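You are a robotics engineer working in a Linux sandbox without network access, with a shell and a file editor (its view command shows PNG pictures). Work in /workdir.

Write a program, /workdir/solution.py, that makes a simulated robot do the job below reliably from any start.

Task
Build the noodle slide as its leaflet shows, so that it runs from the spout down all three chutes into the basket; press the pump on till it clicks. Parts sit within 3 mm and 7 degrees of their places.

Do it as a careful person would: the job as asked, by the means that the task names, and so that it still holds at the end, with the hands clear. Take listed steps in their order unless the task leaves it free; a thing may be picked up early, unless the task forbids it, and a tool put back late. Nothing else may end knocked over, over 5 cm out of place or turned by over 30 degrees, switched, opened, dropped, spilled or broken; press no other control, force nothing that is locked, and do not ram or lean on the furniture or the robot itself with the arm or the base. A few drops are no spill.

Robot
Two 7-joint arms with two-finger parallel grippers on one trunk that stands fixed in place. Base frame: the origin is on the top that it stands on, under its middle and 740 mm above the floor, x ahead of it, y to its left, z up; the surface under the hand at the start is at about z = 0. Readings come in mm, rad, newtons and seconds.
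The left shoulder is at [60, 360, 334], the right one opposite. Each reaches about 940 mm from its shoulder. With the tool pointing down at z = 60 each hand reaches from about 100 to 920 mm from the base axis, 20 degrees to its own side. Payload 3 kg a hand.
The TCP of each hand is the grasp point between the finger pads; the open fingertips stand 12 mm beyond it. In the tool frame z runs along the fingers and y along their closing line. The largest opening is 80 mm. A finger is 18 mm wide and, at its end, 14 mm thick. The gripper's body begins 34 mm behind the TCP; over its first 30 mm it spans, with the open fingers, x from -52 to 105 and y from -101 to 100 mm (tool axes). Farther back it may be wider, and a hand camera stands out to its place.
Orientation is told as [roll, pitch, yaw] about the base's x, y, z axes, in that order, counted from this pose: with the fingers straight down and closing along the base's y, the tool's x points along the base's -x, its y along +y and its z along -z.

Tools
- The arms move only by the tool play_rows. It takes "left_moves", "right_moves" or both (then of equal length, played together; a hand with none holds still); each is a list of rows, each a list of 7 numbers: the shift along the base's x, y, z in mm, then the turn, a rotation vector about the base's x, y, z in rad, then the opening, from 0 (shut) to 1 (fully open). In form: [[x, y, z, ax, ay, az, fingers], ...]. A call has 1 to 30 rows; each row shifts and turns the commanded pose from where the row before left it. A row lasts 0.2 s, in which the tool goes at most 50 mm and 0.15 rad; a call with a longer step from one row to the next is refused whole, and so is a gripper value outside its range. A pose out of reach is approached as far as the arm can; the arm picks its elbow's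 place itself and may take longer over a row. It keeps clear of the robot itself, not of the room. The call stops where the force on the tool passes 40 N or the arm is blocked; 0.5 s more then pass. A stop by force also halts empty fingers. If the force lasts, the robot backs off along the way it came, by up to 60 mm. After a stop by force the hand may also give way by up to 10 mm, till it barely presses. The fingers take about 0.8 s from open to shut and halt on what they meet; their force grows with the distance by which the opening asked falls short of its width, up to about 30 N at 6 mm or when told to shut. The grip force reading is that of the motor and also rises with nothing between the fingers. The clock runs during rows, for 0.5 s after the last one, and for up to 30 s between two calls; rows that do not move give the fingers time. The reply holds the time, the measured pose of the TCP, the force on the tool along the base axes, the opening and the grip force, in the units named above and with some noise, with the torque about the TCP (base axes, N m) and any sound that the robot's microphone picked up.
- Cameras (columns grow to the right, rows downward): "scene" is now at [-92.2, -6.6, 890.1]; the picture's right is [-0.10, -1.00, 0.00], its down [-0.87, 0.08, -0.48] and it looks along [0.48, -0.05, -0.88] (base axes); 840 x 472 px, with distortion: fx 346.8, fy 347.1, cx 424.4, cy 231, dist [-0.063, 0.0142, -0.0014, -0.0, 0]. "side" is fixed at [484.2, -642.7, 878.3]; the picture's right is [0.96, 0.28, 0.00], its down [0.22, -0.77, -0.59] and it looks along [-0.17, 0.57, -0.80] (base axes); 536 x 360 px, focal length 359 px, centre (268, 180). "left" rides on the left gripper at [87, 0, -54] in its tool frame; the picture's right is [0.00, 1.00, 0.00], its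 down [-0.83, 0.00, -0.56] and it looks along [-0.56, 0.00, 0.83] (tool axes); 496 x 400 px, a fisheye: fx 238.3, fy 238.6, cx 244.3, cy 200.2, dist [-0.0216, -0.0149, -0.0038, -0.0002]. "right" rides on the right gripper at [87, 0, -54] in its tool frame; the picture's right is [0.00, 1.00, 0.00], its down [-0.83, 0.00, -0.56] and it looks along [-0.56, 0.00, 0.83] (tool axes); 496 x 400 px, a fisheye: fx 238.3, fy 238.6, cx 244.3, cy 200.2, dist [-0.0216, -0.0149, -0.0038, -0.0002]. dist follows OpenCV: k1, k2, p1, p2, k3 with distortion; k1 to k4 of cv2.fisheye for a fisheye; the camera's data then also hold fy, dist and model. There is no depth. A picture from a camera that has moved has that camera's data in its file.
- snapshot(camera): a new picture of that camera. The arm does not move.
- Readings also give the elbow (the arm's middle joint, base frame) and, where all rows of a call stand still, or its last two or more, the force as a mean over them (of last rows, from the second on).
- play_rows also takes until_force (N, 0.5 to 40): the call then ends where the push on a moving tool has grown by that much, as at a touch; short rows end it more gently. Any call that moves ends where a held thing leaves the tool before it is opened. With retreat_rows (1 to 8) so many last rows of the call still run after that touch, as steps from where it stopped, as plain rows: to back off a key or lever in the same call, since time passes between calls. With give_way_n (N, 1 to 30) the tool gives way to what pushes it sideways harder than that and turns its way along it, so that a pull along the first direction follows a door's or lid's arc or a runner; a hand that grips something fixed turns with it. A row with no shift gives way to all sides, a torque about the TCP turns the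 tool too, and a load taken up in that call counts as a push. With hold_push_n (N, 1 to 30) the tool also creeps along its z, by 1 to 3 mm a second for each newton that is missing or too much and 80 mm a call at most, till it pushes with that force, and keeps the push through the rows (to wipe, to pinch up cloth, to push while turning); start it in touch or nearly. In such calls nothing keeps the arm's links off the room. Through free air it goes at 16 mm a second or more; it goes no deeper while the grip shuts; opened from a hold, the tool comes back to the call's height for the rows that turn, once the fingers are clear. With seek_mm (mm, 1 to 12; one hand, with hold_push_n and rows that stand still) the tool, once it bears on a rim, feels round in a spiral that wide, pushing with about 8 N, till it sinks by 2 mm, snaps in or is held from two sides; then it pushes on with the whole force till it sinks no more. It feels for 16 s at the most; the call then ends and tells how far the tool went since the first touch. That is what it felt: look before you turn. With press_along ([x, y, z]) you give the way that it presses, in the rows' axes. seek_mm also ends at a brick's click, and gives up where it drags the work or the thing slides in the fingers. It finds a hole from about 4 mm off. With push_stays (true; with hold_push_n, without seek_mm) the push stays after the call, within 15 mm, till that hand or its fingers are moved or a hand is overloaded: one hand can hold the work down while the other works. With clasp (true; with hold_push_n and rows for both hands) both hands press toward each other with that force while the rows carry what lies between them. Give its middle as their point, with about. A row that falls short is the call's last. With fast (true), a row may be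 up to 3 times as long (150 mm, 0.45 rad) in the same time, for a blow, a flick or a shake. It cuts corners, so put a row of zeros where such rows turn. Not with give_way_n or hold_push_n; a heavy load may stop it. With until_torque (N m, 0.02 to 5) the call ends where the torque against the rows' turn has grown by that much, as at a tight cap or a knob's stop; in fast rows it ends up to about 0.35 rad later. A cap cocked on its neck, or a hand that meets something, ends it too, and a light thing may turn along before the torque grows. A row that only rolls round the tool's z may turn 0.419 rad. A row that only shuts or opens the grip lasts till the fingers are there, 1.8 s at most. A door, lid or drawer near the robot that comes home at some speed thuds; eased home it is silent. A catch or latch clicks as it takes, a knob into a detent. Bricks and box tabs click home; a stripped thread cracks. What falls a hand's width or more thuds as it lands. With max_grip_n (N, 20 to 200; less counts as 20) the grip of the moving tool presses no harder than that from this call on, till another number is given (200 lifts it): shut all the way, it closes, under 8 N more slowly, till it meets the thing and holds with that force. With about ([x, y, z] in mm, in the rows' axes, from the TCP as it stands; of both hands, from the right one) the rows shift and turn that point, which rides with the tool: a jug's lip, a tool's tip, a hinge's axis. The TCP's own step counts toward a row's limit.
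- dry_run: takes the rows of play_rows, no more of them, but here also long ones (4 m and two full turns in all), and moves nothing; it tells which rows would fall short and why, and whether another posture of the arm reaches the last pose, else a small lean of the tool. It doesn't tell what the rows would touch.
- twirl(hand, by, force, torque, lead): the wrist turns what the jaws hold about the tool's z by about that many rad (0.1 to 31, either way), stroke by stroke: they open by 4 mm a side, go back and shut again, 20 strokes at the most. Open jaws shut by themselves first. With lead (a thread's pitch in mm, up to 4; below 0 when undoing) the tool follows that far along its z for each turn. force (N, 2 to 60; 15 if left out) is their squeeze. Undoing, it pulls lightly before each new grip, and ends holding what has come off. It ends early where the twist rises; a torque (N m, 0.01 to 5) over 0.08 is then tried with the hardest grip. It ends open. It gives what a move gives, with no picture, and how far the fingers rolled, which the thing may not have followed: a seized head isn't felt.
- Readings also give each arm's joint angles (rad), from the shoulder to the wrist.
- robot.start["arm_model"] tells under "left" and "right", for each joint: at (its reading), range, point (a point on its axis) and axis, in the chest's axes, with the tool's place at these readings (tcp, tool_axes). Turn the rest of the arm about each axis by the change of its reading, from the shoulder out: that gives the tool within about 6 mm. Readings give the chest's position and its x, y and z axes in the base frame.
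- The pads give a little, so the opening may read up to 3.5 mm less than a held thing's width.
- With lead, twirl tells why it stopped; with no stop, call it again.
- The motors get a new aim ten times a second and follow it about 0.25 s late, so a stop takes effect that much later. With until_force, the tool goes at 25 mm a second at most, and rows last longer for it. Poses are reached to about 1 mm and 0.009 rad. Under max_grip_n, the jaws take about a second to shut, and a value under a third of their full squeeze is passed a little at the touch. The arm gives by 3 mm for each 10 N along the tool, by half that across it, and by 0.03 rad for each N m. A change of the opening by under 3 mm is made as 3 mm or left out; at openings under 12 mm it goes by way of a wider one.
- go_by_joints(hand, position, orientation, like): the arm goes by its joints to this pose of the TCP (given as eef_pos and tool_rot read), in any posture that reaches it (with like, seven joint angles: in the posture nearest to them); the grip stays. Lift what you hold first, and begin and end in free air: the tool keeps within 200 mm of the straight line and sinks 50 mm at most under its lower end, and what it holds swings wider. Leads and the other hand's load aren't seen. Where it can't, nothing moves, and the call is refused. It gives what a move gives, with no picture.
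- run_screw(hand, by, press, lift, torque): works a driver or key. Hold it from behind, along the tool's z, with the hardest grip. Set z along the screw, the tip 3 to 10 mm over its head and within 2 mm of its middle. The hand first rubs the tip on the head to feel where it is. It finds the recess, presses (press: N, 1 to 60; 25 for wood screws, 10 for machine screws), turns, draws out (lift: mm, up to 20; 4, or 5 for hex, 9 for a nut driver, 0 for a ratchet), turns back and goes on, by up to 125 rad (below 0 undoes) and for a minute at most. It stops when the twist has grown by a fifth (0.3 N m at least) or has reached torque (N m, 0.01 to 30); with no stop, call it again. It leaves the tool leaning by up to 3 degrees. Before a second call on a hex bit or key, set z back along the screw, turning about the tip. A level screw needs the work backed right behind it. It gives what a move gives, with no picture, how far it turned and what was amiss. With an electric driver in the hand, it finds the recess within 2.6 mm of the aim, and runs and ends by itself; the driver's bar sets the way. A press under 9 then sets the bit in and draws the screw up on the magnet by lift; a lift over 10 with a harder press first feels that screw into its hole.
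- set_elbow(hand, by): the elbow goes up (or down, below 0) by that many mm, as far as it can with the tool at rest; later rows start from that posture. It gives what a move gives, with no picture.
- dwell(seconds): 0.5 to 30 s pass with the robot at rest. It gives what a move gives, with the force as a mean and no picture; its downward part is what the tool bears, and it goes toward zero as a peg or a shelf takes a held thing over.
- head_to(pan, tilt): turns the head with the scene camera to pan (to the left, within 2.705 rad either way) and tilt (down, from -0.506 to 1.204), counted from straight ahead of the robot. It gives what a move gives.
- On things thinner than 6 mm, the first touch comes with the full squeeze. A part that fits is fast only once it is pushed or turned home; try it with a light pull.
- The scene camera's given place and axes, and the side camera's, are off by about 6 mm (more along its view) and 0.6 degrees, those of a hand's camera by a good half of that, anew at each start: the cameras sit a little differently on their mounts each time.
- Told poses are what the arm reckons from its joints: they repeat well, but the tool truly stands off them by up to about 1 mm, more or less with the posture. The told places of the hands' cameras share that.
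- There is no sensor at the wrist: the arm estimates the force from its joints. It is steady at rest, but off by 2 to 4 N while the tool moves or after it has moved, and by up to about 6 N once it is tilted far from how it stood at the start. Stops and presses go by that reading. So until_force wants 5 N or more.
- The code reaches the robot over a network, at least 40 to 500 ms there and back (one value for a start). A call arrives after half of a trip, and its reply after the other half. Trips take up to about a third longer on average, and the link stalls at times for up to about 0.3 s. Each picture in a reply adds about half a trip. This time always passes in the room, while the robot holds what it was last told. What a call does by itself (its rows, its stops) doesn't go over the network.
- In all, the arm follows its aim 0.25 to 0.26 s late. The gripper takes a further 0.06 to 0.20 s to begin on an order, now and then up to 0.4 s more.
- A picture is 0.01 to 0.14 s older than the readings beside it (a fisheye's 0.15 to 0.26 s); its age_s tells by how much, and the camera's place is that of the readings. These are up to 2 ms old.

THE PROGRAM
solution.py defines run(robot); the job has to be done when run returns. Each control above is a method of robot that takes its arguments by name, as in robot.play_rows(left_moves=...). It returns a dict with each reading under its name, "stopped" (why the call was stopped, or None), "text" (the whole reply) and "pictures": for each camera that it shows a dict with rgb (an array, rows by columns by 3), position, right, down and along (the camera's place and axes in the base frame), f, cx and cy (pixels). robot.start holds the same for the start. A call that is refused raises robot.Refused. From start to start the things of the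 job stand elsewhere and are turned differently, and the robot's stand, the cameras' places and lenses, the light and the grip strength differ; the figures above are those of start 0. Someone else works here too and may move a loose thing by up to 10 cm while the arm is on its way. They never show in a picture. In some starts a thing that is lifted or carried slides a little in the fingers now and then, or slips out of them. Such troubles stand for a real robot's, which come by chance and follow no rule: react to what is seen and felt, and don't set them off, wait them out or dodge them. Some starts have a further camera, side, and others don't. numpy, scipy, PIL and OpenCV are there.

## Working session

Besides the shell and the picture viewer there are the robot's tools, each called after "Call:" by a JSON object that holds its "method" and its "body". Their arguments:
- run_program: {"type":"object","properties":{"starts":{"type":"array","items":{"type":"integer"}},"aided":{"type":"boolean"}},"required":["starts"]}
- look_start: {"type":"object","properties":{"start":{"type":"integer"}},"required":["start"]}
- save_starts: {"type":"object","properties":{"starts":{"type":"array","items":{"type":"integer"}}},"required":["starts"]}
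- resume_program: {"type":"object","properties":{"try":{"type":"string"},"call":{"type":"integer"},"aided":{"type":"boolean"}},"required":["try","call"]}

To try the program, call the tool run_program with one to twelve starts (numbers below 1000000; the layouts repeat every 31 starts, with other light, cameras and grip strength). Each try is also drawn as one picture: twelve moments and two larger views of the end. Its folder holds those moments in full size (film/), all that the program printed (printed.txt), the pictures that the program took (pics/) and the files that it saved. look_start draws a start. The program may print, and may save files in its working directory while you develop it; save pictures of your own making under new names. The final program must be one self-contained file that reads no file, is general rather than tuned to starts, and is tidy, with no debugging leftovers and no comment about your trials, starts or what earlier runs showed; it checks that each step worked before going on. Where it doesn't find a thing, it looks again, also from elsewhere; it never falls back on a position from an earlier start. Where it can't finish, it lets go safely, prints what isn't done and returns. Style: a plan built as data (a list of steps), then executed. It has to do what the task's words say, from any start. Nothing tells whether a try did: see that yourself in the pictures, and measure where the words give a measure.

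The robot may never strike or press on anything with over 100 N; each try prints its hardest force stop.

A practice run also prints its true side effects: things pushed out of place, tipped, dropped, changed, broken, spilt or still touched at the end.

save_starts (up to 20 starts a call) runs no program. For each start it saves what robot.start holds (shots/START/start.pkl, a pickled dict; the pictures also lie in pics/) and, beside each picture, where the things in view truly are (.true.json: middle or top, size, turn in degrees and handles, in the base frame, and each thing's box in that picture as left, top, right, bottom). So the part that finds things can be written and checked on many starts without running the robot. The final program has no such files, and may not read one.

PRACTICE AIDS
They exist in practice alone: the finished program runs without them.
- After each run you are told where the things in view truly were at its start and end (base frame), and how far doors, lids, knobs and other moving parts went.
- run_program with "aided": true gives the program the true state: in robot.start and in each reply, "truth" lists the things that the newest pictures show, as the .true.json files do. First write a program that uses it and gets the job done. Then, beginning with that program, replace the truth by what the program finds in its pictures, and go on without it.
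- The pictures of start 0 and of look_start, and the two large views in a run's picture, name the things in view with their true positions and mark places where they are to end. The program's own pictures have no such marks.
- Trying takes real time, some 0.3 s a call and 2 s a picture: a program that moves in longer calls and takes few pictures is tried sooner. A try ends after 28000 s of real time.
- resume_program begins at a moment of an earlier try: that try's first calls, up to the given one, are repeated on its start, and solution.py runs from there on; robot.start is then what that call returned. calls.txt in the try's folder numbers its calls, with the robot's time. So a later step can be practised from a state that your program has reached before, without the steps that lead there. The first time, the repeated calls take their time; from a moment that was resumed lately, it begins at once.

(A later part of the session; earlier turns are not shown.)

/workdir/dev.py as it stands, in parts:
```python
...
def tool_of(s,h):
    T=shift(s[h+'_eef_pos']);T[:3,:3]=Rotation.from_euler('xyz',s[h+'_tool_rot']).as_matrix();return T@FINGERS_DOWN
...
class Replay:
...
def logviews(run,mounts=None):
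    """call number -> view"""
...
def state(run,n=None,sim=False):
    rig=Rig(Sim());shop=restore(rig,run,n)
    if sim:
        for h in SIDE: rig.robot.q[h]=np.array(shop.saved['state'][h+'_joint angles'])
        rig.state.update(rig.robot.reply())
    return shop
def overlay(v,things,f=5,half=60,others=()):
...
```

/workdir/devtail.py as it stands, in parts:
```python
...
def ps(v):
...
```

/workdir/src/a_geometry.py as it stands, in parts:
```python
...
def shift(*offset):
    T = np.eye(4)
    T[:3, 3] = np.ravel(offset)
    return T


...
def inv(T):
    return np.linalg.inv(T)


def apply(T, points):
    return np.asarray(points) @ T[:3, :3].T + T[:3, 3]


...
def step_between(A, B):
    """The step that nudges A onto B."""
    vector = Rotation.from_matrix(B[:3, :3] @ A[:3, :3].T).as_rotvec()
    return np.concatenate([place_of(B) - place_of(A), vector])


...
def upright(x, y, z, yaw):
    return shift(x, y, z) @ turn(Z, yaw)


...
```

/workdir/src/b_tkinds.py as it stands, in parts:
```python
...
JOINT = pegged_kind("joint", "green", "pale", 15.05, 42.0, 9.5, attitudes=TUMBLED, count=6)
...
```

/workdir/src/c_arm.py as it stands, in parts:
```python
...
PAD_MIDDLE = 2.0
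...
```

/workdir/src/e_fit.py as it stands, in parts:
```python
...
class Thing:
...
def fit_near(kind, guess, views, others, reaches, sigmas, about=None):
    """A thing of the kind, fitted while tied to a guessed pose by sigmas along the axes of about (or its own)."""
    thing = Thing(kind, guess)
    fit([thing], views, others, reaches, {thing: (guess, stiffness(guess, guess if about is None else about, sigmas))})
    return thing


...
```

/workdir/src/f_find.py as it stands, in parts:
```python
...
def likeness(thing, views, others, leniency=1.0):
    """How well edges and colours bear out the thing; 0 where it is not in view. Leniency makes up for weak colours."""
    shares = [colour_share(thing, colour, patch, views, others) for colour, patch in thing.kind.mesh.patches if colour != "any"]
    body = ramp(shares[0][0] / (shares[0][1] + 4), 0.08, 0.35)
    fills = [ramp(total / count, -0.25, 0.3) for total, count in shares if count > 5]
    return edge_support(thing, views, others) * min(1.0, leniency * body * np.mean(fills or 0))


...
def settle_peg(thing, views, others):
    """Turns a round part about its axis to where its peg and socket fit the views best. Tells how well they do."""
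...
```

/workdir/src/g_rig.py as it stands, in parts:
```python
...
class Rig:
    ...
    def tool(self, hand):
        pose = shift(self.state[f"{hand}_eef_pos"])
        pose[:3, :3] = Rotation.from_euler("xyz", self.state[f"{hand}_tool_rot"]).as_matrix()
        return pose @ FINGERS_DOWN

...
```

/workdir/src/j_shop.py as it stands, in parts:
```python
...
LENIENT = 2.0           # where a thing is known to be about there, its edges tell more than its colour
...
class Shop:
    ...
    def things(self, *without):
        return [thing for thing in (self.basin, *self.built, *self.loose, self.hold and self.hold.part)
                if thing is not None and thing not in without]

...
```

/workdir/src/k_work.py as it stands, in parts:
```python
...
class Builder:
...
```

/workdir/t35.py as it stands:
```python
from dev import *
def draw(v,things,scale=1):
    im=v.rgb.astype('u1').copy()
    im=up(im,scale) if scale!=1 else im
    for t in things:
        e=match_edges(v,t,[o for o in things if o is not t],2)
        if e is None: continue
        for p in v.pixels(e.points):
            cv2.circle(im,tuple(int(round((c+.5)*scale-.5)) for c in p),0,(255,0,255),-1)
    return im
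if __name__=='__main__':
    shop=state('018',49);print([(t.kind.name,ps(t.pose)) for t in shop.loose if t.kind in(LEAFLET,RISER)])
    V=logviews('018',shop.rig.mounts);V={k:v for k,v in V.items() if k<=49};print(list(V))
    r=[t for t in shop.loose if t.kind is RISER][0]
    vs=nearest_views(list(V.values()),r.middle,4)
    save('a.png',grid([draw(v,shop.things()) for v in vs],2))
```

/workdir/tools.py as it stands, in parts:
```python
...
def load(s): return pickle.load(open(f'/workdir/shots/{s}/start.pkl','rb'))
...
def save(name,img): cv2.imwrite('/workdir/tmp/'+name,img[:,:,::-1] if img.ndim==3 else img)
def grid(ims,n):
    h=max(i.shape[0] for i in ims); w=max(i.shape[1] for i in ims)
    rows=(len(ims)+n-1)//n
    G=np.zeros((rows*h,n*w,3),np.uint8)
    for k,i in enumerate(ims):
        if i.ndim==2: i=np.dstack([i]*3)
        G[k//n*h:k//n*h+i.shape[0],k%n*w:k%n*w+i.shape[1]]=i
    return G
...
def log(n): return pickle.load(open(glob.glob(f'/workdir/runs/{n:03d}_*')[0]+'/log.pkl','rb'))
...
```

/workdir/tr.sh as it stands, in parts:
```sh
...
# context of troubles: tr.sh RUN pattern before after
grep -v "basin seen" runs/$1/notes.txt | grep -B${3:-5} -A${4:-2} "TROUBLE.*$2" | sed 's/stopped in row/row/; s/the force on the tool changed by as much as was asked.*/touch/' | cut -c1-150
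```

```bash
cd /workdir && export OMP_NUM_THREADS=1 && cat devtail.py | head -70; cat > y2.py <<'E'
from dev import *
run='031_start146'
shop=state(run,319);V=logviews(run,shop.rig.mounts)
print(list(k for k in V if 280<k<385))
hold=shop.hold
G=hold.grasp.tool
ims=[]
for c in (284,286,318,326,371):
    c=min(V,key=lambda k:abs(k-c));v=V[c]
    pose=v.tool@inv(G)
    pads=v.tool@shift(0,0,PAD_MIDDLE)
    T2=Thing(JOINT,v.tool@shift(-2.3,0,1.4)@inv(G))
    ims.append(overlay(v,[Thing(JOINT,pose),T2],4,50))
    res=[]
    for d in (-4,-3,-2,-1,0,1,2):
        t=Thing(JOINT,v.tool@shift(d*.85,0,-d*.53)@inv(G));res.append(likeness(t,[v],[],LENIENT))
    print(c,np.array(res))
save('a.png',grid(ims,4))
E
python y2.py
```

```text
import pickle, time, traceback, os
def ps(v):
    if isinstance(v,np.ndarray) and v.shape==(4,4):
        if abs(v[2,2])>.9 and np.linalg.norm(v[:3,3])<25 and gap_between(np.eye(4),v)[1]<25:
            return '<%.1f %.1f %.1f|%.1f %.1f %.1f>'%tuple(step_between(np.eye(4),v)*[1,1,1,57.3,57.3,57.3])
        w=v@FINGERS_DOWN if v[2,2]<-.5 else v
        return '(%.1f %.1f %.1f y%.1f t%.1f)'%(*v[:3,3],yaw_of(w),tilt_of(w))
    if isinstance(v,np.ndarray): return str(v.round(1).tolist()).replace(',','')
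    if isinstance(v,float): return '%.2f'%v
    return str(v)
NOTES=[];REC=[None]
def note(*a):
    line=('%d '%REC[0].n if REC[0] else '')+' '.join(ps(v) for v in a);NOTES.append(line)
    if VERBOSE: print(line)
VERBOSE=False
class Recorder:
    def __init__(s,robot,n=0): s.robot=robot;s.start=robot.start;s.Refused=robot.Refused;s.log=[];s.n=n;REC[0]=s
    def __getattr__(s,name):
        def call(**k):
            s.n+=1
            try: r=getattr(s.robot,name)(**k)
            except s.Refused as e:
                s.log.append((name,k,'REFUSED '+str(e)));note('REFUSED',name,e);raise
            s.log.append((name,k,dict(r)))
            if r.get('stopped') and name!='dry_run': note('   stop:',r['stopped'][:90])
            for key in r:
                if 'sound' in key or 'heard' in key: note('   sound:',key,r[key])
            return r
        return call
def dev_run(robot,body):
    rec=Recorder(robot);t0=time.process_time()
    try: body(rec)
    except Exception: traceback.print_exc();NOTES.append(traceback.format_exc())
    print('calls',rec.n,'pics',sum(c[0]=='snapshot' for c in rec.log),'cpu %.0f'%(time.process_time()-t0),'clock',[c[2]['time'] for c in rec.log if 'time' in c[2] and not isinstance(c[2],str)][-1:])
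    pickle.dump((STATES,RAW),open('states.pkl','wb'));pickle.dump((dict(robot.start),rec.log,rec.n-len(rec.log)),open('log.pkl','wb'));open('notes.txt','w').write('\n'.join(NOTES)+'\n')
def resumed(robot):
    S=pickle.load(open('/workdir/shots/0/start.pkl','rb'))
    robot.start={**S,**robot.start};return Rig(robot)
STATES={};RAW={};KN={k.name:k for k in (LEAFLET,BASIN,PAD,*PARTS)}
def dump(shop):
    if not isinstance(shop.rig.robot,Recorder) or shop.hold: return
    def th(t):
        for v in t.views:
            if id(v) not in RAW:
                d={k:x for k,x in v.__dict__.items() if k not in('colours','mount')};d['rgb']=v.rgb.astype('u1');d['pads']=[]
                d['cam']=[c for c,m in shop.rig.mounts.items() if m is v.mount][0];RAW[id(v)]=d;KEEP.append(v)
        return t.kind.name,t.pose.copy(),[id(v) for v in t.views],t.clicked
    STATES[REC[0].n]=dict(basin=th(shop.basin),loose=[th(t) for t in shop.loose],
        stacks={k:[th(t) for t in v] for k,v in shop.stacks.items()},mounts={k:m.copy() for k,m in shop.rig.mounts.items()},asked=dict(shop.rig.asked),state={k:v for k,v in shop.rig.state.items() if k!='pictures'})
KEEP=[]
def restore(rig,run,n=None):
    import glob
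    S,raw=pickle.load(open(glob.glob(f'/workdir/runs/{run}*/states.pkl')[0],'rb'));S=S[n or min(S)];shop=Shop(rig);V={}
    for c in rig.mounts: rig.mounts[c][:]=S['mounts'][c]
    def view(i):
        if i not in V:
            v=V[i]=View.__new__(View);v.__dict__.update(raw[i]);v.rgb=v.rgb.astype('f4');v.colours=colour_maps(v.rgb);v.mount=rig.mounts[v.cam]
        return V[i]
    def th(t): return Thing(KN[t[0]],t[1],[view(i) for i in t[2]],(*t,True)[3])
    shop.basin=th(S['basin']);shop.loose=[th(t) for t in S['loose']+S.get('scenery',[])]
    shop.stacks={k:[th(t) for t in v] for k,v in S['stacks'].items()};rig.asked=S['asked'];shop.floor=FLOOR;shop.saved=S
    return shop
def resume(robot,run,n,steps=None):
    def body(rec):
        rec.n=n;shop=restore(resumed(rec),run,n)
        B=Builder(shop);print('left',len(carry_out(B)));clear_hands(B)
    dev_run(robot,body)Traceback (most recent call last):
  File "/workdir/y2.py", line 3, in <module>
    shop=state(run,319);V=logviews(run,shop.rig.mounts)
  File "/workdir/dev.py", line 84, in state
    rig=Rig(Sim());shop=restore(rig,run,n)
                        ~~~~~~~^^^^^^^^^^^
  File "<string>", line 54, in restore
KeyError: 319
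```

```bash
cd /workdir && export OMP_NUM_THREADS=1 && cat > y2.py <<'E'
from dev import *
run='031_start146'
shop=state(run,276);V=logviews(run,shop.rig.mounts)
print(list(k for k in V if 280<k<385))
S,L,n0=pickle.load(open(f'/workdir/runs/{run}/log.pkl','rb'))
G=inv(upright(247.4,-412,8.1,174.7))@tool_of(L[282-1][2],'right')
ims=[]
for c in (284,286,318,326,371):
    c=min(V,key=lambda k:abs(k-c));v=V[c]
    pose=v.tool@inv(G)
    T2=Thing(JOINT,v.tool@shift(2.3,.5,-1.1)@inv(G))
    ims.append(overlay(v,[Thing(JOINT,pose),T2],4,50))
    res=[]
    for d in (-4,-3,-2,-1,0,1,2,3,4):
        pads=v.tool@shift(0,0,PAD_MIDDLE)
        g=v.tool@shift(d*.85,0,-d*.53)@inv(G)
        t=fit_near(JOINT,g,[v],[],(2,2),[1.5,1,1.5,3,3,3],pads);e=step_between(inv(G),inv(v.tool)@t.pose)
        m=apply(inv(v.tool),t.middle)-apply(inv(G),JOINT.mesh.middle)
        res.append('%.1f/%.1f:%.2f'%(m[0],m[2],likeness(t,[v],[],LENIENT)))
    print(c,*res)
save('a.png',grid(ims,4))
E
python y2.py
```

```text
[284, 286, 291, 296, 303, 309, 314, 322, 323, 326, 331, 337, 345, 353, 360, 367, 368, 371, 380, 383]
284 0.9/-0.6:0.34 1.1/-0.7:0.34 1.2/-0.8:0.34 1.5/-0.9:0.34 1.5/-0.9:0.33 1.7/-1.1:0.32 1.8/-1.1:0.32 2.0/-1.2:0.32 2.1/-1.3:0.32
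286 -0.4/-0.3:0.27 0.0/-0.4:0.29 0.4/-0.5:0.29 0.6/-0.5:0.30 0.9/-0.6:0.30 1.4/-0.7:0.28 1.8/-0.7:0.27 1.9/-0.8:0.27 2.5/-1.1:0.26
314 -0.5/-0.1:0.26 0.3/-0.4:0.30 0.7/-0.4:0.30 0.9/-0.5:0.29 1.1/-0.6:0.30 1.3/-0.7:0.29 1.5/-0.8:0.29 2.2/-1.1:0.26 2.6/-1.4:0.24
326 -0.5/-0.2:0.26 -0.1/-0.3:0.27 0.4/-0.4:0.29 0.8/-0.5:0.29 0.9/-0.6:0.29 1.2/-0.6:0.28 1.5/-0.7:0.27 1.9/-0.8:0.26 2.5/-1.1:0.24
371 0.0/-0.2:0.26 0.4/-0.3:0.28 0.8/-0.5:0.29 1.0/-0.5:0.29 1.0/-0.6:0.29 1.2/-0.6:0.29 1.3/-0.7:0.29 1.5/-0.8:0.29 2.0/-1.0:0.26
```

View /workdir/tmp/a.png

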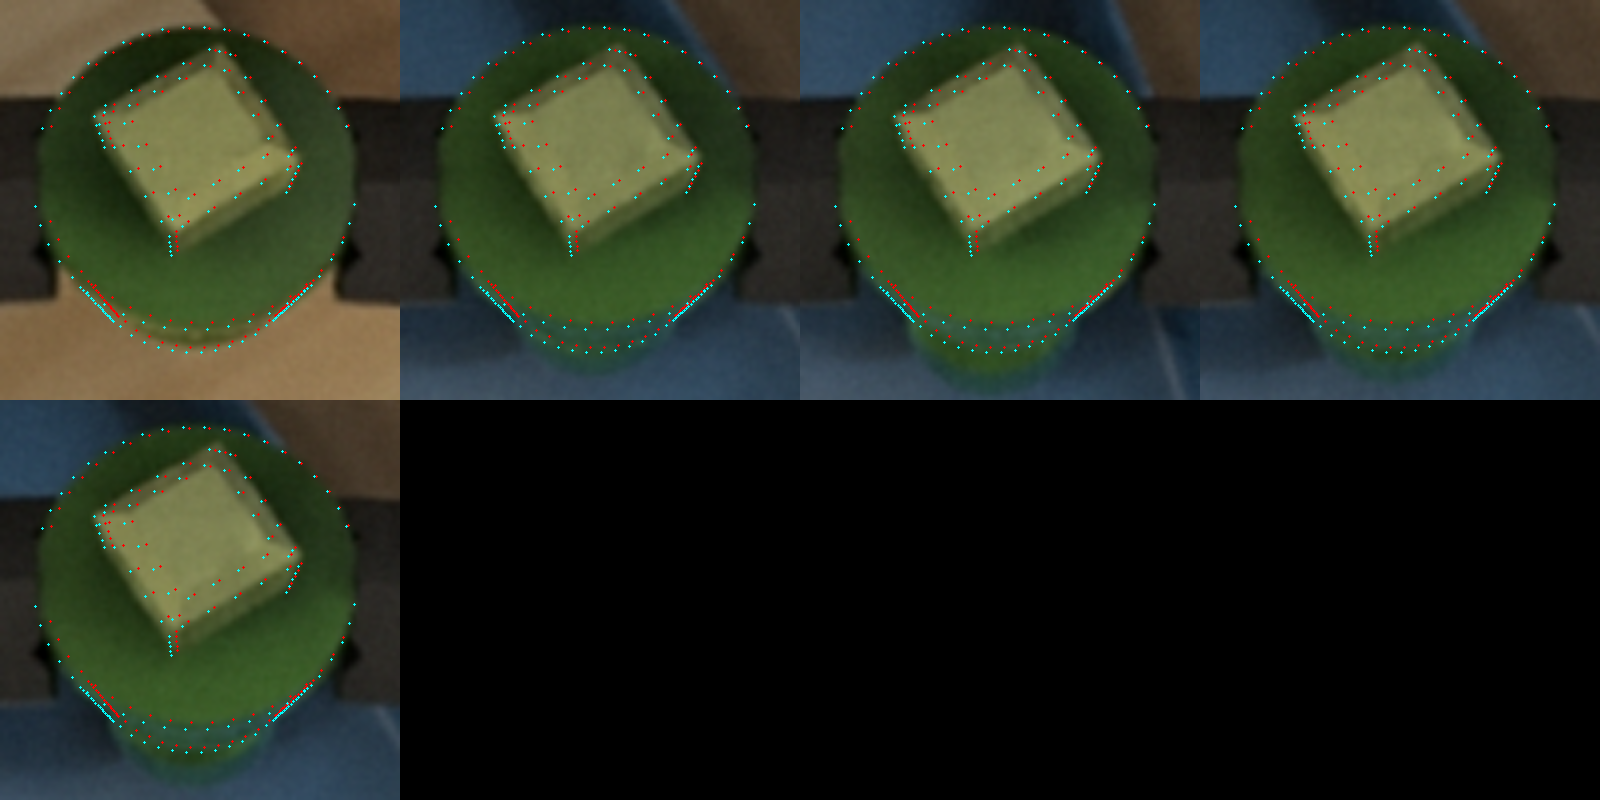

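```bash
cd /workdir && for s in 149 151; do grep -v "basin seen" runs/031_start$s/notes.txt | sed -n '/STEP fit spout/,$p' | cut -c1-130 | sed 's/the force on the tool changed by as much as was asked.*/touch/' | head -60; echo; done; grep -n "passed its limit" runs/031_start149/notes.txt | cut -c1-100;  grep -B3 -A3 "passed its limit" runs/031_start149/notes.txt | cut -c1-130
```

```text
462 STEP fit spout (black post) 2
462 pick left (375.3 552.1 8.1 y-31.8 t0.0) (375.7 551.9 36.0 y-31.8 t15.0) 15.00
467    loose seen <-0.0 -0.1 0.1|0.5 -1.1 -0.2> 0.24 0.39
467 spout (375.0 552.0 8.0 y-31.8 t0.0) 0.30 6
470    gripped spout 27.90 27.60 <0.1 0.8 -0.1|0.2 -0.1 0.1> [-1.6 -0.1 -0.9] 
472    held seen <1.8 0.9 -0.9|-0.2 -4.2 0.5> 0.31 24
472 deliver left (232.2 225.8 247.4 y-11.2 t19.1)
474    held seen <2.2 -0.4 -0.3|-1.2 -4.1 2.7> 0.30 24
478    stop: stopped in row 6 (left hand): touch
478    lowered [0.4 -0.4 12.8 0.0 0.0 -0.0] [-2.0 -1.7 -1.0]
482    placed <-0.5 0.2 12.4|-1.2 1.3 -1.4> 0.25
486    placed <-0.1 -0.2 11.2|-0.3 2.1 -0.7> 0.22
490    held seen <1.2 0.2 0.0|0.2 2.2 0.3> 0.25 24
494    stop: stopped in row 6 (left hand): touch
494    lowered [1.0 -0.1 12.5 0.1 0.0 0.2] [-1.7 -1.4 0.6]
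498    placed <-0.4 0.4 10.6|-0.8 0.9 -0.7> 0.25
502    placed <-0.4 0.5 9.8|-0.9 1.7 -0.6> 0.27
505 TROUBLE the spout does not go onto its peg
505 STEP fit spout (black post) 2
509    held seen <-2.4 0.1 3.4|-0.4 6.2 1.4> 0.19 108
510    socket 0.20
510 deliver left (232.9 225.5 249.9 y-6.4 t14.9)
512    held seen <0.6 -0.0 0.5|-0.6 -1.8 -2.4> 0.25 24
515    stop: stopped in row 12 (left hand): touch
515    lowered [0.6 -0.7 4.3 0.2 -0.2 -0.0] [-1.6 -1.5 1.0]
519    placed <0.3 -0.0 -2.1|0.4 1.2 -2.4> 0.25
522    placed <-0.6 0.2 0.5|-0.2 0.1 -1.9> 0.36
522 STEP inspect basin (all) 0

375 STEP fit spout (black post) 2
375 pick left (486.6 518.5 8.0 y48.4 t0.0) (486.6 518.5 36.0 y33.4 t0.0) 0.00
380    loose seen <-0.8 0.2 -0.2|0.3 0.9 -0.8> 0.36 0.74
380 spout (486.2 518.3 7.9 y48.1 t0.0) 0.39 6
383    gripped spout 0.00 27.60 <0.3 0.1 0.0|0.4 -0.0 0.3> [0.7 -0.8 1.3] 
385 TROUBLE the fingers did not get hold of the spout
394 STEP fit spout (black post) 2
394 pick left (486.2 518.3 7.9 y48.1 t0.0) (486.2 518.3 35.9 y48.1 t0.0) 0.00
398    loose seen <0.3 -0.2 0.1|-0.1 2.0 0.1> 0.00 0.41
398 TROUBLE the spout is not where it was
407 spout (408.1 482.1 22.8 y43.6 t92.3) 0.37 5
407 STEP fit spout (black post) 2
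407 effort spout 3
407 pick left (408.1 482.1 22.8 y43.6 t92.3) (415.4 477.2 24.4 y-34.3 t5.2) 97.50
410    loose seen <0.2 0.7 -0.8|0.2 -0.8 0.8> 0.33 0.26
410 spout (408.1 482.2 22.7 y44.3 t92.4) 0.36 6
413    gripped spout 26.90 27.60 <-0.8 0.0 0.2|0.2 0.1 0.0> [1.1 -0.7 -0.7] 
415    held seen <2.6 0.0 -1.6|0.2 -1.2 0.2> 0.37 24
415 deliver left (294.0 -124.5 23.1 y145.5 t3.8)
416    stop: stopped in row 11 (left hand): the held thing left the tool; the commanded pose is now the
416    sound: heard thud
417 TROUBLE the left hand ended 564 mm and 144 degrees short (stopped in row 11 (left hand): the held thing left the tool; the com
429 spout (410.8 644.1 15.2 y119.7 t91.3) 0.50 2
429 STEP fit spout (black post) 2
429 effort spout 3
429 pick left (410.8 644.1 15.2 y119.7 t91.3) (403.0 640.8 19.8 y-160.9 t9.7) 97.50
432    loose seen <-0.3 -0.5 -0.7|-1.3 -1.2 0.0> 0.40 0.53
432 spout (411.2 644.1 15.5 y120.7 t92.2) 0.43 3
435    gripped spout 27.00 27.60 <-0.6 -0.6 0.0|0.0 0.2 -0.2> [0.6 -0.5 0.5] 
437    held seen <2.0 -0.5 -1.0|-0.7 -0.7 -1.1> 0.39 24
437 hand over (400.0 270.0 230.0 y-119.0 t111.2) (394.4 259.9 243.1 y-25.6 t27.8)
443    held seen <-1.8 -0.2 1.6|0.7 1.3 0.2> 0.24 24
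446    gripped spout 27.90 27.60 <-0.9 0.2 0.3|-0.2 -0.1 -0.3> [-0.3 -1.1 -0.2] 
450    held seen <0.8 -0.0 -0.9|0.1 0.6 2.3> 0.22 108
450 deliver right (420.7 212.2 247.5 y76.8 t0.8)
452    held seen <0.5 0.2 -0.5|1.7 1.2 0.6> 0.26 24
456    stop: stopped in row 14 (right hand): touch
456    lowered [0.5 0.2 2.5 -0.3 -0.2 0.1] [-0.6 -0.4 0.1]
459    placed <0.2 0.6 0.3|-0.3 -0.4 0.3> 0.36
459 STEP inspect basin (all) 0

93:183    stop: stopped in row 11 (right hand): the force on the tool passed its limit at 40 N (the 
181    pressed 12 -17.30 []
182    stop: stopped in row 8 (right hand): the force on the tool changed by as much as was asked; the 
182    pressed 18 -17.30 []
183    stop: stopped in row 11 (right hand): the force on the tool passed its limit at 40 N (the readin
183    sound: heard snap
183    pressed 25 -18.50 ['snap']
185 STEP fit joint (first green post) 0
```

```bash
cd /workdir && cat rp.py | head -30; cat src/f_find.py
```

```text
from t35 import *
def replay(run,n,upto,hook=None):
    """runs the present code on the log from the state at STEP n, till call upto"""
    R=Replay(run);R.n=n-R.n0;R.log=R.log[:upto-R.n0]
    rig=Rig(R);shop=restore(rig,run,n);rig.state.update(shop.saved['state']);B=Builder(shop)
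    try: carry_out(B)
    except SystemExit as e: print(e)
    return shop,B


# ---------------------------------------------------------------------------
# Finding things: colour proposes poses, edges decide
# ---------------------------------------------------------------------------

def colour_vote(views, colour, points, known):
    """The share of the views in which each point has the colour, leaving out what known things account for."""
    total, count = np.zeros(len(points)), np.full(len(points), 0.3)
    for view in views:
        free = np.ones(view.rgb.shape[:2], np.float32)
        for skin in (thing.skin for thing in known if thing.kind.colour == colour):
            outline = view.pixels(skin)
            outline = outline[view.shows(skin, outline)]
            if len(outline):
                cv2.fillConvexPoly(free, cv2.convexHull(np.int32(outline.round())), 0)
        pixels = view.pixels(points)
        shown = view.shows(points, pixels) * sample(free, pixels)
        total += view.match(colour, pixels) * shown
        count += shown
    return total / count


@functools.cache
def templates(kind):
    """The kind at rest in many ways: the cell size, and for each way a pose, cells on it and cells beside it."""
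    mesh, found = kind.mesh, []
    cell = max(5.0, mesh.radius / 20)
    for roll, pitch in kind.attitudes:
        turns = 1 if kind.round_body and pitch % 180 == 0 else 16 if mesh.radius < 60 else 36
        for yaw in kind.yaws or np.arange(turns) * 360 / turns:
            pose = turn(Z, yaw) @ turn(Y, pitch) @ turn(X, roll) @ shift(-mesh.middle)
            pose = shift(0, 0, BASIN_FLOOR - apply(pose, mesh.corners)[:, 2].min()) @ pose
            skin = apply(pose, mesh.skin)
            on = np.unique(np.round(skin[skin[:, 2] < kind.band] / cell).astype(int), axis=0)
            half = np.abs(on[:, :2]).max() + 3
            footprint = np.zeros((2 * half + 1,) * 2, bool)
            footprint[on[:, 0] + half, on[:, 1] + half] = True
            away = ndimage.distance_transform_edt(~ndimage.binary_fill_holes(footprint))
            ring = np.argwhere((away > 0.9) & (away < 2.3)) - half
            spread = np.arange(120)
            beside = np.column_stack([ring[spread * len(ring) // 120], on[spread * 7919 % len(on), 2]])
            found.append((pose, on[spread * len(on) // 120], beside))
    return cell, *(np.array(column) for column in zip(*found))


@functools.cache
def square_ends(kind):
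    """A round part's socket and peg, which alone tell how it is turned."""
    sheets = [("any", socket())] + [("any", peg(kind.top))] * bool(kind.top)
    return Kind("ends", "any", Mesh(*sheets, spacing=1.5))


def nearest_views(views, point, count):
    seen = [v for v in views if v.shows(point, v.pixels(point))]
    return sorted(seen, key=lambda v: np.linalg.norm(v.eye - point) / v.focal[0])[:count]


def colour_share(thing, colour, patch, views, others):
    """How much of the colour the views have on a patch of the thing, and on how many samples they show the patch."""
    own = patch[::len(patch) // 60 + 1]
    points, total, count = apply(thing.pose, own), 0.0, 0
    for view in views:
        pixels, eye = view.pixels(points), apply(inv(thing.pose), view.eye)
        shown = view.shows(points, pixels) & ~hidden_by(others, view.eye, points)
        shown &= thing.kind.mesh.depth(eye, unit(own - eye)) > np.linalg.norm(own - eye, axis=1) - 12
        total += view.match(colour, pixels)[shown].sum()
        count += shown.sum()
    return total, count


def likeness(thing, views, others, leniency=1.0):
    """How well edges and colours bear out the thing; 0 where it is not in view. Leniency makes up for weak colours."""
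    shares = [colour_share(thing, colour, patch, views, others) for colour, patch in thing.kind.mesh.patches if colour != "any"]
    body = ramp(shares[0][0] / (shares[0][1] + 4), 0.08, 0.35)
    fills = [ramp(total / count, -0.25, 0.3) for total, count in shares if count > 5]
    return edge_support(thing, views, others) * min(1.0, leniency * body * np.mean(fills or 0))


def overlaps(thing, other):
    """Whether much of the thing would lie in the other, or under the leaflet."""
    axes = 2 if other.kind is LEAFLET else 3
    return np.mean(cKDTree(other.skin[:, :axes]).query(thing.skin[::3, :axes], distance_upper_bound=5)[0] < 5) > 0.3


def upright_tie(thing, z, give):
    """Ties a thing to standing straight at a height, within so many mm."""
    guess = upright(*place_of(thing.pose)[:2], z, yaw_of(thing.pose))
    return {thing: (guess, stiffness(thing.pose, guess, [100, 100, give, 0.05, 0.05, 100]))}


def best_fit(kind, guesses, views, others, reaches):
    """The guessed pose that fits best once it is refined, as (likeness, thing)."""
    tried = []
    for pose in guesses:
        thing = Thing(kind, pose)
        fit([thing], views, others, reaches, None if kind in PARTS else upright_tie(thing, 0, 0.05))
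        tried.append((likeness(thing, views, others), thing))
    return max(tried, key=lambda entry: entry[0])


def settle_peg(thing, views, others):
    """Turns a round part about its axis to where its peg and socket fit the views best. Tells how well they do."""
    ends, angles = square_ends(thing.kind), np.arange(0, 90, 5)
    support = [edge_support(Thing(ends, thing.pose @ turn(Z, a)), views, [thing, *others]) for a in angles]
    smooth = ndimage.gaussian_filter1d(support, 0.8, mode="wrap")
    if smooth.max() > 0.08:
        thing.pose = thing.pose @ turn(Z, wrap(angles[smooth.argmax()], 90))
    return smooth.max()


def colour_volume(views, colour, known, grid):
    """The colour's vote on a grid of points, worked out only where a coarse look finds some."""
    coarse = grid[1::3, 1::3, ::2]
    rough = colour_vote(views, colour, coarse.reshape(-1, 3), known).reshape(coarse.shape[:3])
    likely = cv2.resize(np.uint8(ndimage.maximum_filter(rough.max(axis=2), 3) > 0.2), grid.shape[1::-1]) > 0
    vote = np.zeros(grid.shape[:3], np.float32)
    vote[likely] = colour_vote(views, colour, grid[likely].reshape(-1, 3), known).reshape(-1, grid.shape[2])
    for thing in known:
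        cells = np.round((thing.skin - grid[0, 0, 0]) / (grid[1, 1, 1] - grid[0, 0, 0])).astype(int)
        vote[tuple(cells[((cells >= 0) & (cells < vote.shape)).all(axis=1)].T)] = -1
        if thing.kind is LEAFLET:
            vote[cKDTree(thing.skin[:, :2]).query(grid[:, :, 0, :2], distance_upper_bound=15)[0] < 15] = -1
    vote[ndimage.minimum_filter(vote, 3) < 0] = 0
    return vote


def proposals(kind, views, known, low, high, lift):
    """Places between two corners, up to lift above the table, and how well each template fits the colours there."""
    cell, _, on, beside = templates(kind)
    margin, height, lifts = np.abs(beside[..., :2]).max(), on[..., 2].max() + 1, int(lift / cell) + 1
    xs, ys = (np.arange(a - margin * cell, b + (margin + 1) * cell, cell) for a, b in zip(low, high))
    grid = np.stack(np.meshgrid(xs, ys, np.arange(height + lifts - 1) * cell, indexing="ij"), axis=-1)
    vote = colour_volume(views, kind.colour, known, grid)
    strongest = np.lib.stride_tricks.sliding_window_view(vote, height, axis=2).max(axis=3)
    spots = np.argwhere(strongest[margin:-margin, margin:-margin, ::2] > (0.4 if kind in PARTS else -1))
    spots = spots * [1, 1, 2] + [margin, margin, 0]
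    strides = np.array(vote.strides) // vote.itemsize
    index, flat = (spots @ strides)[:, None], vote.ravel()
    scores = [flat[index + a].mean(axis=1) - flat[index + b].mean(axis=1) for a, b in zip(on @ strides, beside @ strides)]
    return grid[tuple(spots.T)], np.array(scores)


def levelled(thing):
    """The pose, turned about the thing's middle till its axis is upright or level, whichever is nearer."""
    tilt, axis = tilt_of(thing.pose), np.cross(thing.pose[:3, 2], Z)
    return shift(thing.middle) @ turn(axis, wrap(tilt, 90)) @ shift(-thing.middle) @ thing.pose


def best_rival(thing, views, others, reaches):
    """The thing or one of its look-alike poses, whichever fits best, as (likeness, thing)."""
    kind, tried = thing.kind, []
    steepest = max(tilt_of(pose) for pose in templates(kind)[1]) + 15
    for pose in [thing.pose] + [levelled(thing)] * kind.round_body:
        for rival in [pose] + [pose @ move for move in kind.rivals if tilt_of(pose @ move) < steepest]:
            _, seen = best_fit(kind, [rival], views, others, reaches)
            if kind.keyed:
                settle_peg(seen, views, others)
            tried.append(best_fit(kind, [seen.pose], views, others, (2, 2)))
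    return max(tried, key=lambda entry: entry[0])


def seen_near(kind, guesses, views, others, cell):
    """The best fit within a cell or so of the guessed poses, as a list of (likeness, thing); empty if it is poor."""
    close = nearest_views(views, apply(guesses[0], kind.mesh.middle), 7)
    if len(close) < min(2, len(views)):
        return []
    _, thing = best_fit(kind, guesses, close, others, (1.4 * cell, cell, 3))
    score, thing = best_rival(thing, close, others, (cell, 4, 3))
    DEBUG and print('   ',kind.name,round(score,2),thing.middle.round(),len(close))  #DEV
    thing.views = close
    return [(score, thing)] if score > CONVINCING and not any(overlaps(thing, other) for other in others) else []


def witnesses(thing, others):
    """Those of the thing's views that show enough of it, and bear it out each on its own."""
    edges = [match_edges(view, thing, others, 2) for view in thing.views]
    return [view for view, seen in zip(thing.views, edges)
            if seen is not None and seen.length.sum() > 50 and likeness(thing, [view], others) > 0.8 * CONVINCING]


def find(kind, views, known, low, high, wanted, lift=0.0):
    """Up to so many things of a kind, other than the known ones, as (likeness, thing), best first."""
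    cell, poses = templates(kind)[:2]
    places, scores = proposals(kind, views, known, low, high, lift)
    found = []
    for _ in range(wanted + 7):
        if scores.max(initial=0) < 0.12 or sum(score > CERTAIN and len(thing.views) > 2 for score, thing in found) == wanted:
            break
        near = np.linalg.norm(places - places[scores.max(axis=0).argmax()], axis=1) < 12 + kind.mesh.radius / 5
        local = np.where(near, scores, 0)
        guesses = [shift(places[local[k].argmax()]) @ poses[k] for k in np.argsort(-local.max(axis=1))[:14]]
        scores[:, near] = 0
        for score, thing in seen_near(kind, guesses, views, known + [thing for _, thing in found], cell):
            found.append((score, thing))
            scores[:, cKDTree(thing.skin[:, :2]).query(places[:, :2])[0] < 8] = 0
    return sorted(found, key=lambda entry: -entry[0])
```

```bash
cd /workdir && export OMP_NUM_THREADS=1 OPENBLAS_NUM_THREADS=1 && cat > y3.py <<'E'
from dev import *
name=sys.argv[1]
STILL,LOOSE=[0.1,1,0.1,3,0.3,3],[1.5,1,1.5,3,3,3]
old_sight,old_grip,old_lower=Shop.sight_held,Builder.grip,Builder.lower
SH={}
def grip(self,hand,part,grasp):
    g=old_grip(self,hand,part,grasp);SH['anchor']=SH['now']=g.tool;SH['lean']=g.lean;return g
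def rel(G,kind):  # of the foot, in the part's frame at the anchor
    return ps(SH['anchor']@inv(G))
def sight(self,*views):
    hold=self.hold;tool=self.rig.tool(hold.hand);part=hold.part;others=self.things(part);pads=tool@shift(0,0,PAD_MIDDLE)
    res=[]
    for sig in (STILL,LOOSE):
        seen=fit_near(part.kind,tool@inv(SH['now']),views,others,(8,6,4,3),sig,pads)
        if part.kind.keyed: settle_peg(seen,views,others)
        seen=fit_near(part.kind,seen.pose,views,others,(2,2),sig,pads)
        res.append((likeness(seen,views,others,LENIENT),inv(seen.pose)@tool))
    ok=old_sight(self,*views)
    so=likeness(part,views,others,LENIENT)
    best=max(res[1][0],so*0.87)
    keep=len(views)==1 and res[0][0]*1.12>best
    SH['now']=res[0][1] if keep else res[1][1] if res[1][0]>=so*.87 else hold.grasp.tool
    print(REC[0].n,part.kind.name[:5],'%.0f'%SH['lean'],len(views),'old',rel(hold.grasp.tool,part.kind),'%.2f'%so,'still',rel(res[0][1],0),'%.2f'%res[0][0],'loose %.2f'%res[1][0],'K' if keep else '-',flush=True)
    return ok
def lower(self,seat):
    h=old_lower(self,seat);hold=self.shop.hold;d=hold.grasp.tool@inv(SH['now'])
    print(REC[0].n,'   LOWER old %.1f new %.1f'%(h,h+d[2,3]),'foot diff',d[:2,3].round(1),flush=True);return h
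Shop.sight_held,Builder.grip,Builder.lower=sight,grip,lower
R=Replay(name)
n=min(pickle.load(open(f'/workdir/runs/{name}/states.pkl','rb'))[0])
try: run(R)
except SystemExit as e: print(e)
E
(for s in 145 146 147 148; do timeout 900 python y3.py 031_start$s > tmp/y3_$s.txt 2>&1; done) & (for s in 149 150 151 152; do timeout 900 python y3.py 031_start$s > tmp/y3_$s.txt 2>&1; done) & sleep 420; wc -l tmp/y3_*; cat tmp/y3_149.txt | cut -c1-150
```

```text
   55 tmp/y3_145.txt
   81 tmp/y3_146.txt
   58 tmp/y3_147.txt
    0 tmp/y3_148.txt
   63 tmp/y3_149.txt
   55 tmp/y3_150.txt
   58 tmp/y3_151.txt
    0 tmp/y3_152.txt
  370 total
59 dish 0 1 old <0.3 0.3 -0.6|-0.0 0.1 2.2> 0.48 still <-0.1 -0.0 -0.1|-0.2 0.2 0.8> 0.45 loose 0.48 K
63 dish 0 2 old <0.4 -0.2 -0.4|-0.5 -0.2 -3.4> 0.36 still <0.3 -0.3 -0.3|-0.5 -0.2 -4.4> 0.35 loose 0.35 -
66 dish 0 1 old <-0.0 -0.2 -0.1|-2.8 0.8 -1.6> 0.38 still <0.2 0.1 -0.4|-0.4 0.1 -6.6> 0.43 loose 0.39 K
71    LOWER old 4.2 new 3.9 foot diff [0.2 0.3]
fit basket (ring): the basket is not where it was
97 baske 13 1 old <-1.4 2.2 -0.5|2.7 1.4 -0.0> 0.34 still <-1.0 1.1 -1.4|2.5 0.8 -1.2> 0.32 loose 0.34 K
99 baske 13 1 old <-1.3 3.2 0.1|4.6 1.3 -0.2> 0.22 still <-1.5 1.1 -1.2|2.8 -0.7 -3.6> 0.19 loose 0.22 -
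105    LOWER old 0.9 new 0.9 foot diff [ 0.  -0.1]
fit pump (black post): the pump is not where it was
130 pump 90 1 old <-0.3 -0.1 0.2|-0.2 0.0 1.2> 0.31 still <-0.3 -0.1 0.2|-0.3 -0.0 1.5> 0.31 loose 0.27 K
137 pump 90 2 old <-0.5 -0.1 0.0|-0.3 0.0 2.3> 0.28 still <-0.4 -0.2 0.2|-0.3 0.1 2.0> 0.28 loose 0.28 -
146 pump 15 1 old <2.5 -0.8 0.1|-1.1 -3.1 2.8> 0.34 still <1.1 -0.3 -0.2|-0.4 -1.3 3.1> 0.29 loose 0.34 -
169 pump 0 1 old <-0.4 0.5 -10.4|0.6 2.6 0.5> 0.23 still (-0.4 0.3 0.1 y-28.5 t0.8) 0.15 loose 0.20 -
171 pump 0 1 old <-0.9 0.6 -10.1|0.6 2.2 0.2> 0.22 still <-0.4 0.5 -10.4|0.4 2.6 -0.7> 0.21 loose 0.22 K
174    LOWER old 0.6 new 0.3 foot diff [ 0.4 -0. ]
196 joint 0 1 old <0.4 -0.0 0.9|0.1 -0.1 0.3> 0.36 still <0.0 0.0 0.3|0.2 -0.3 1.3> 0.35 loose 0.36 K
198 joint 0 1 old <0.5 0.1 1.0|0.3 -0.3 1.9> 0.34 still <0.1 0.1 0.5|0.3 -0.6 1.8> 0.34 loose 0.34 K
203    LOWER old 0.9 new 0.4 foot diff [-0.4  0. ]
216 chute 5 1 old <-0.6 0.3 -0.0|-0.1 -0.2 -0.2> 0.36 still <-0.6 1.4 -0.0|1.6 -0.0 -0.4> 0.35 loose 0.36 K
218 chute 5 1 old <-0.5 -2.5 0.0|-4.0 -0.3 0.1> 0.45 still <-0.5 -2.4 -0.0|-3.8 -0.2 0.1> 0.45 loose 0.45 K
222    LOWER old -0.1 new -0.2 foot diff [-0.   0.1]
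233 joint 0 1 old <1.0 0.3 1.1|-0.5 -0.0 -0.2> 0.41 still <0.3 0.4 0.2|-0.5 -0.5 0.3> 0.37 loose 0.41 K
235 joint 0 1 old <1.0 0.4 1.1|-0.5 0.1 0.3> 0.33 still <0.4 0.4 0.4|-0.5 -0.6 1.7> 0.30 loose 0.33 -
239    LOWER old 13.2 new 13.2 foot diff [0. 0.]
253 joint 0 1 old <-0.6 0.5 0.9|0.2 -0.2 -1.4> 0.39 still <-0.4 0.1 0.2|0.6 0.0 -1.4> 0.38 loose 0.39 K
fit joint (second green post): the left hand ended 219 mm and 16 degrees short (stopped in row 8 (left hand): the held thing left the tool; the comman
282 joint 1 1 old <-0.7 0.1 0.4|0.0 0.4 -2.5> 0.36 still <-0.4 0.1 0.1|-0.0 0.5 -2.8> 0.35 loose 0.36 K
284 joint 1 1 old <-0.8 0.1 0.7|-0.1 0.3 -2.0> 0.32 still <-0.4 0.1 0.2|-0.1 0.7 -1.5> 0.30 loose 0.32 K
287    LOWER old 1.2 new 0.7 foot diff [0.4 0. ]
300 chute 25 1 old <0.5 0.3 0.2|-0.1 0.0 -0.3> 0.42 still <0.2 0.0 0.2|-0.5 -0.2 -0.3> 0.42 loose 0.42 K
302 chute 25 1 old <0.8 0.4 0.1|0.0 0.0 -0.3> 0.43 still <0.3 -0.2 0.2|-0.8 -0.2 -0.3> 0.43 loose 0.43 K
308    LOWER old -0.6 new -0.5 foot diff [-0.5 -0.6]
321 joint 0 1 old <0.5 0.6 0.4|0.3 -0.0 0.2> 0.35 still <0.1 0.6 0.0|0.3 -0.2 0.3> 0.34 loose 0.35 K
323 joint 0 1 old <0.7 0.6 0.6|0.2 -0.1 -0.9> 0.33 still <0.2 0.5 0.1|0.3 -0.4 -1.5> 0.31 loose 0.33 K
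329    LOWER old 12.0 new 11.5 foot diff [-0.5 -0.1]
346 joint 90 1 old <-0.7 0.6 -0.5|1.1 0.2 0.8> 0.40 still <-0.3 0.7 0.0|1.1 -0.0 0.8> 0.38 loose 0.40 K
351 joint 90 2 old <-0.3 0.6 0.1|1.1 0.3 0.7> 0.32 still <-0.3 0.6 0.0|1.1 0.3 0.8> 0.31 loose 0.32 -
360 joint 0 1 old <0.3 0.4 0.4|0.3 -0.2 0.2> 0.35 still <0.2 0.3 0.3|0.2 -0.1 0.2> 0.35 loose 0.35 K
362 joint 0 1 old <0.2 0.2 0.0|-0.2 0.0 0.2> 0.32 still <0.2 0.1 0.2|-0.0 -0.1 0.2> 0.32 loose 0.33 K
368    LOWER old 1.0 new 1.2 foot diff [-0.  -0.1]
380 joint 83 1 old <-0.2 0.3 -0.2|-0.3 0.2 -0.8> 0.36 still <-0.1 0.1 0.1|-0.3 0.2 -0.8> 0.36 loose 0.36 K
385 joint 83 2 old <-0.0 0.1 0.1|-0.8 0.2 -0.1> 0.31 still <-0.0 0.1 0.1|-0.7 0.2 0.1> 0.31 loose 0.31 -
394 joint 15 1 old <0.9 -0.3 1.3|0.5 -0.2 0.2> 0.33 still <0.6 0.2 0.6|-0.1 -0.6 -1.3> 0.30 loose 0.33 K
396 joint 15 1 old <1.1 -0.6 1.5|0.7 -0.2 -0.6> 0.39 still <0.8 0.0 0.7|-0.3 -1.0 -7.0> 0.36 loose 0.39 K
401    LOWER old 0.9 new 0.1 foot diff [-0.3  0.6]
414 chute 5 1 old <0.0 -0.1 -0.2|-1.0 -0.3 0.0> 0.44 still <0.1 0.5 -0.1|-0.2 -0.3 -0.1> 0.43 loose 0.44 K
416 chute 5 1 old <-0.1 -0.3 -0.2|-1.5 -0.2 0.1> 0.43 still <0.0 -0.0 -0.1|-1.0 -0.3 0.0> 0.43 loose 0.43 K
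421    LOWER old -0.1 new 0.0 foot diff [0.1 0.3]
434 riser 0 1 old <-0.7 -0.1 0.8|-0.1 0.1 -0.6> 0.26 still <-0.7 -0.0 0.2|-0.1 0.3 -1.3> 0.26 loose 0.26 K
fit riser (black post): the right hand ended 478 mm and 137 degrees short (stopped in row 11 (right hand): the held thing left the tool; the commanded
454 riser 0 1 old <0.3 -0.8 1.1|-0.0 0.0 0.2> 0.24 still <0.4 -0.8 0.2|-0.4 0.0 -0.4> 0.23 loose 0.24 K
456 riser 0 1 old <0.3 -0.2 0.9|0.1 0.1 0.1> 0.33 still <0.3 -1.2 0.4|-0.6 0.1 -0.3> 0.34 loose 0.34 K
459    LOWER old 1.2 new 0.7 foot diff [-0. -1.]
472 spout 15 1 old <0.6 0.9 1.4|0.0 -4.2 -0.5> 0.31 still <0.6 0.9 0.2|1.0 -0.8 0.3> 0.27 loose 0.31 -
474 spout 15 1 old <0.5 0.7 2.3|0.4 -8.4 -3.5> 0.30 still <0.6 0.6 1.3|0.0 -4.3 -3.7> 0.30 loose 0.30 K
478    LOWER old 12.8 new 11.8 foot diff [-0. -0.]
490 spout 15 1 old <-1.7 0.7 2.6|0.0 -6.1 -3.7> 0.25 still <-0.0 0.2 1.0|-2.0 -3.9 -5.0> 0.17 loose 0.27 -
494    LOWER old 12.5 new 11.6 foot diff [ 0.2 -0.1]
fit spout (black post): the spout does not go onto its peg
509 spout 15 2 old <-3.0 0.9 -0.9|-0.2 0.1 -5.2> 0.19 still <-1.8 1.4 1.7|0.3 -3.5 -6.1> 0.15 loose 0.19 -
512 spout 15 1 old <-2.8 1.4 -1.3|1.1 -1.7 -3.0> 0.25 still <-2.9 1.3 -1.7|1.3 1.7 -2.3> 0.27 loose 0.26 K
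515    LOWER old 4.3 new 3.9 foot diff [-0.1 -0.1]
The slide is built.
```

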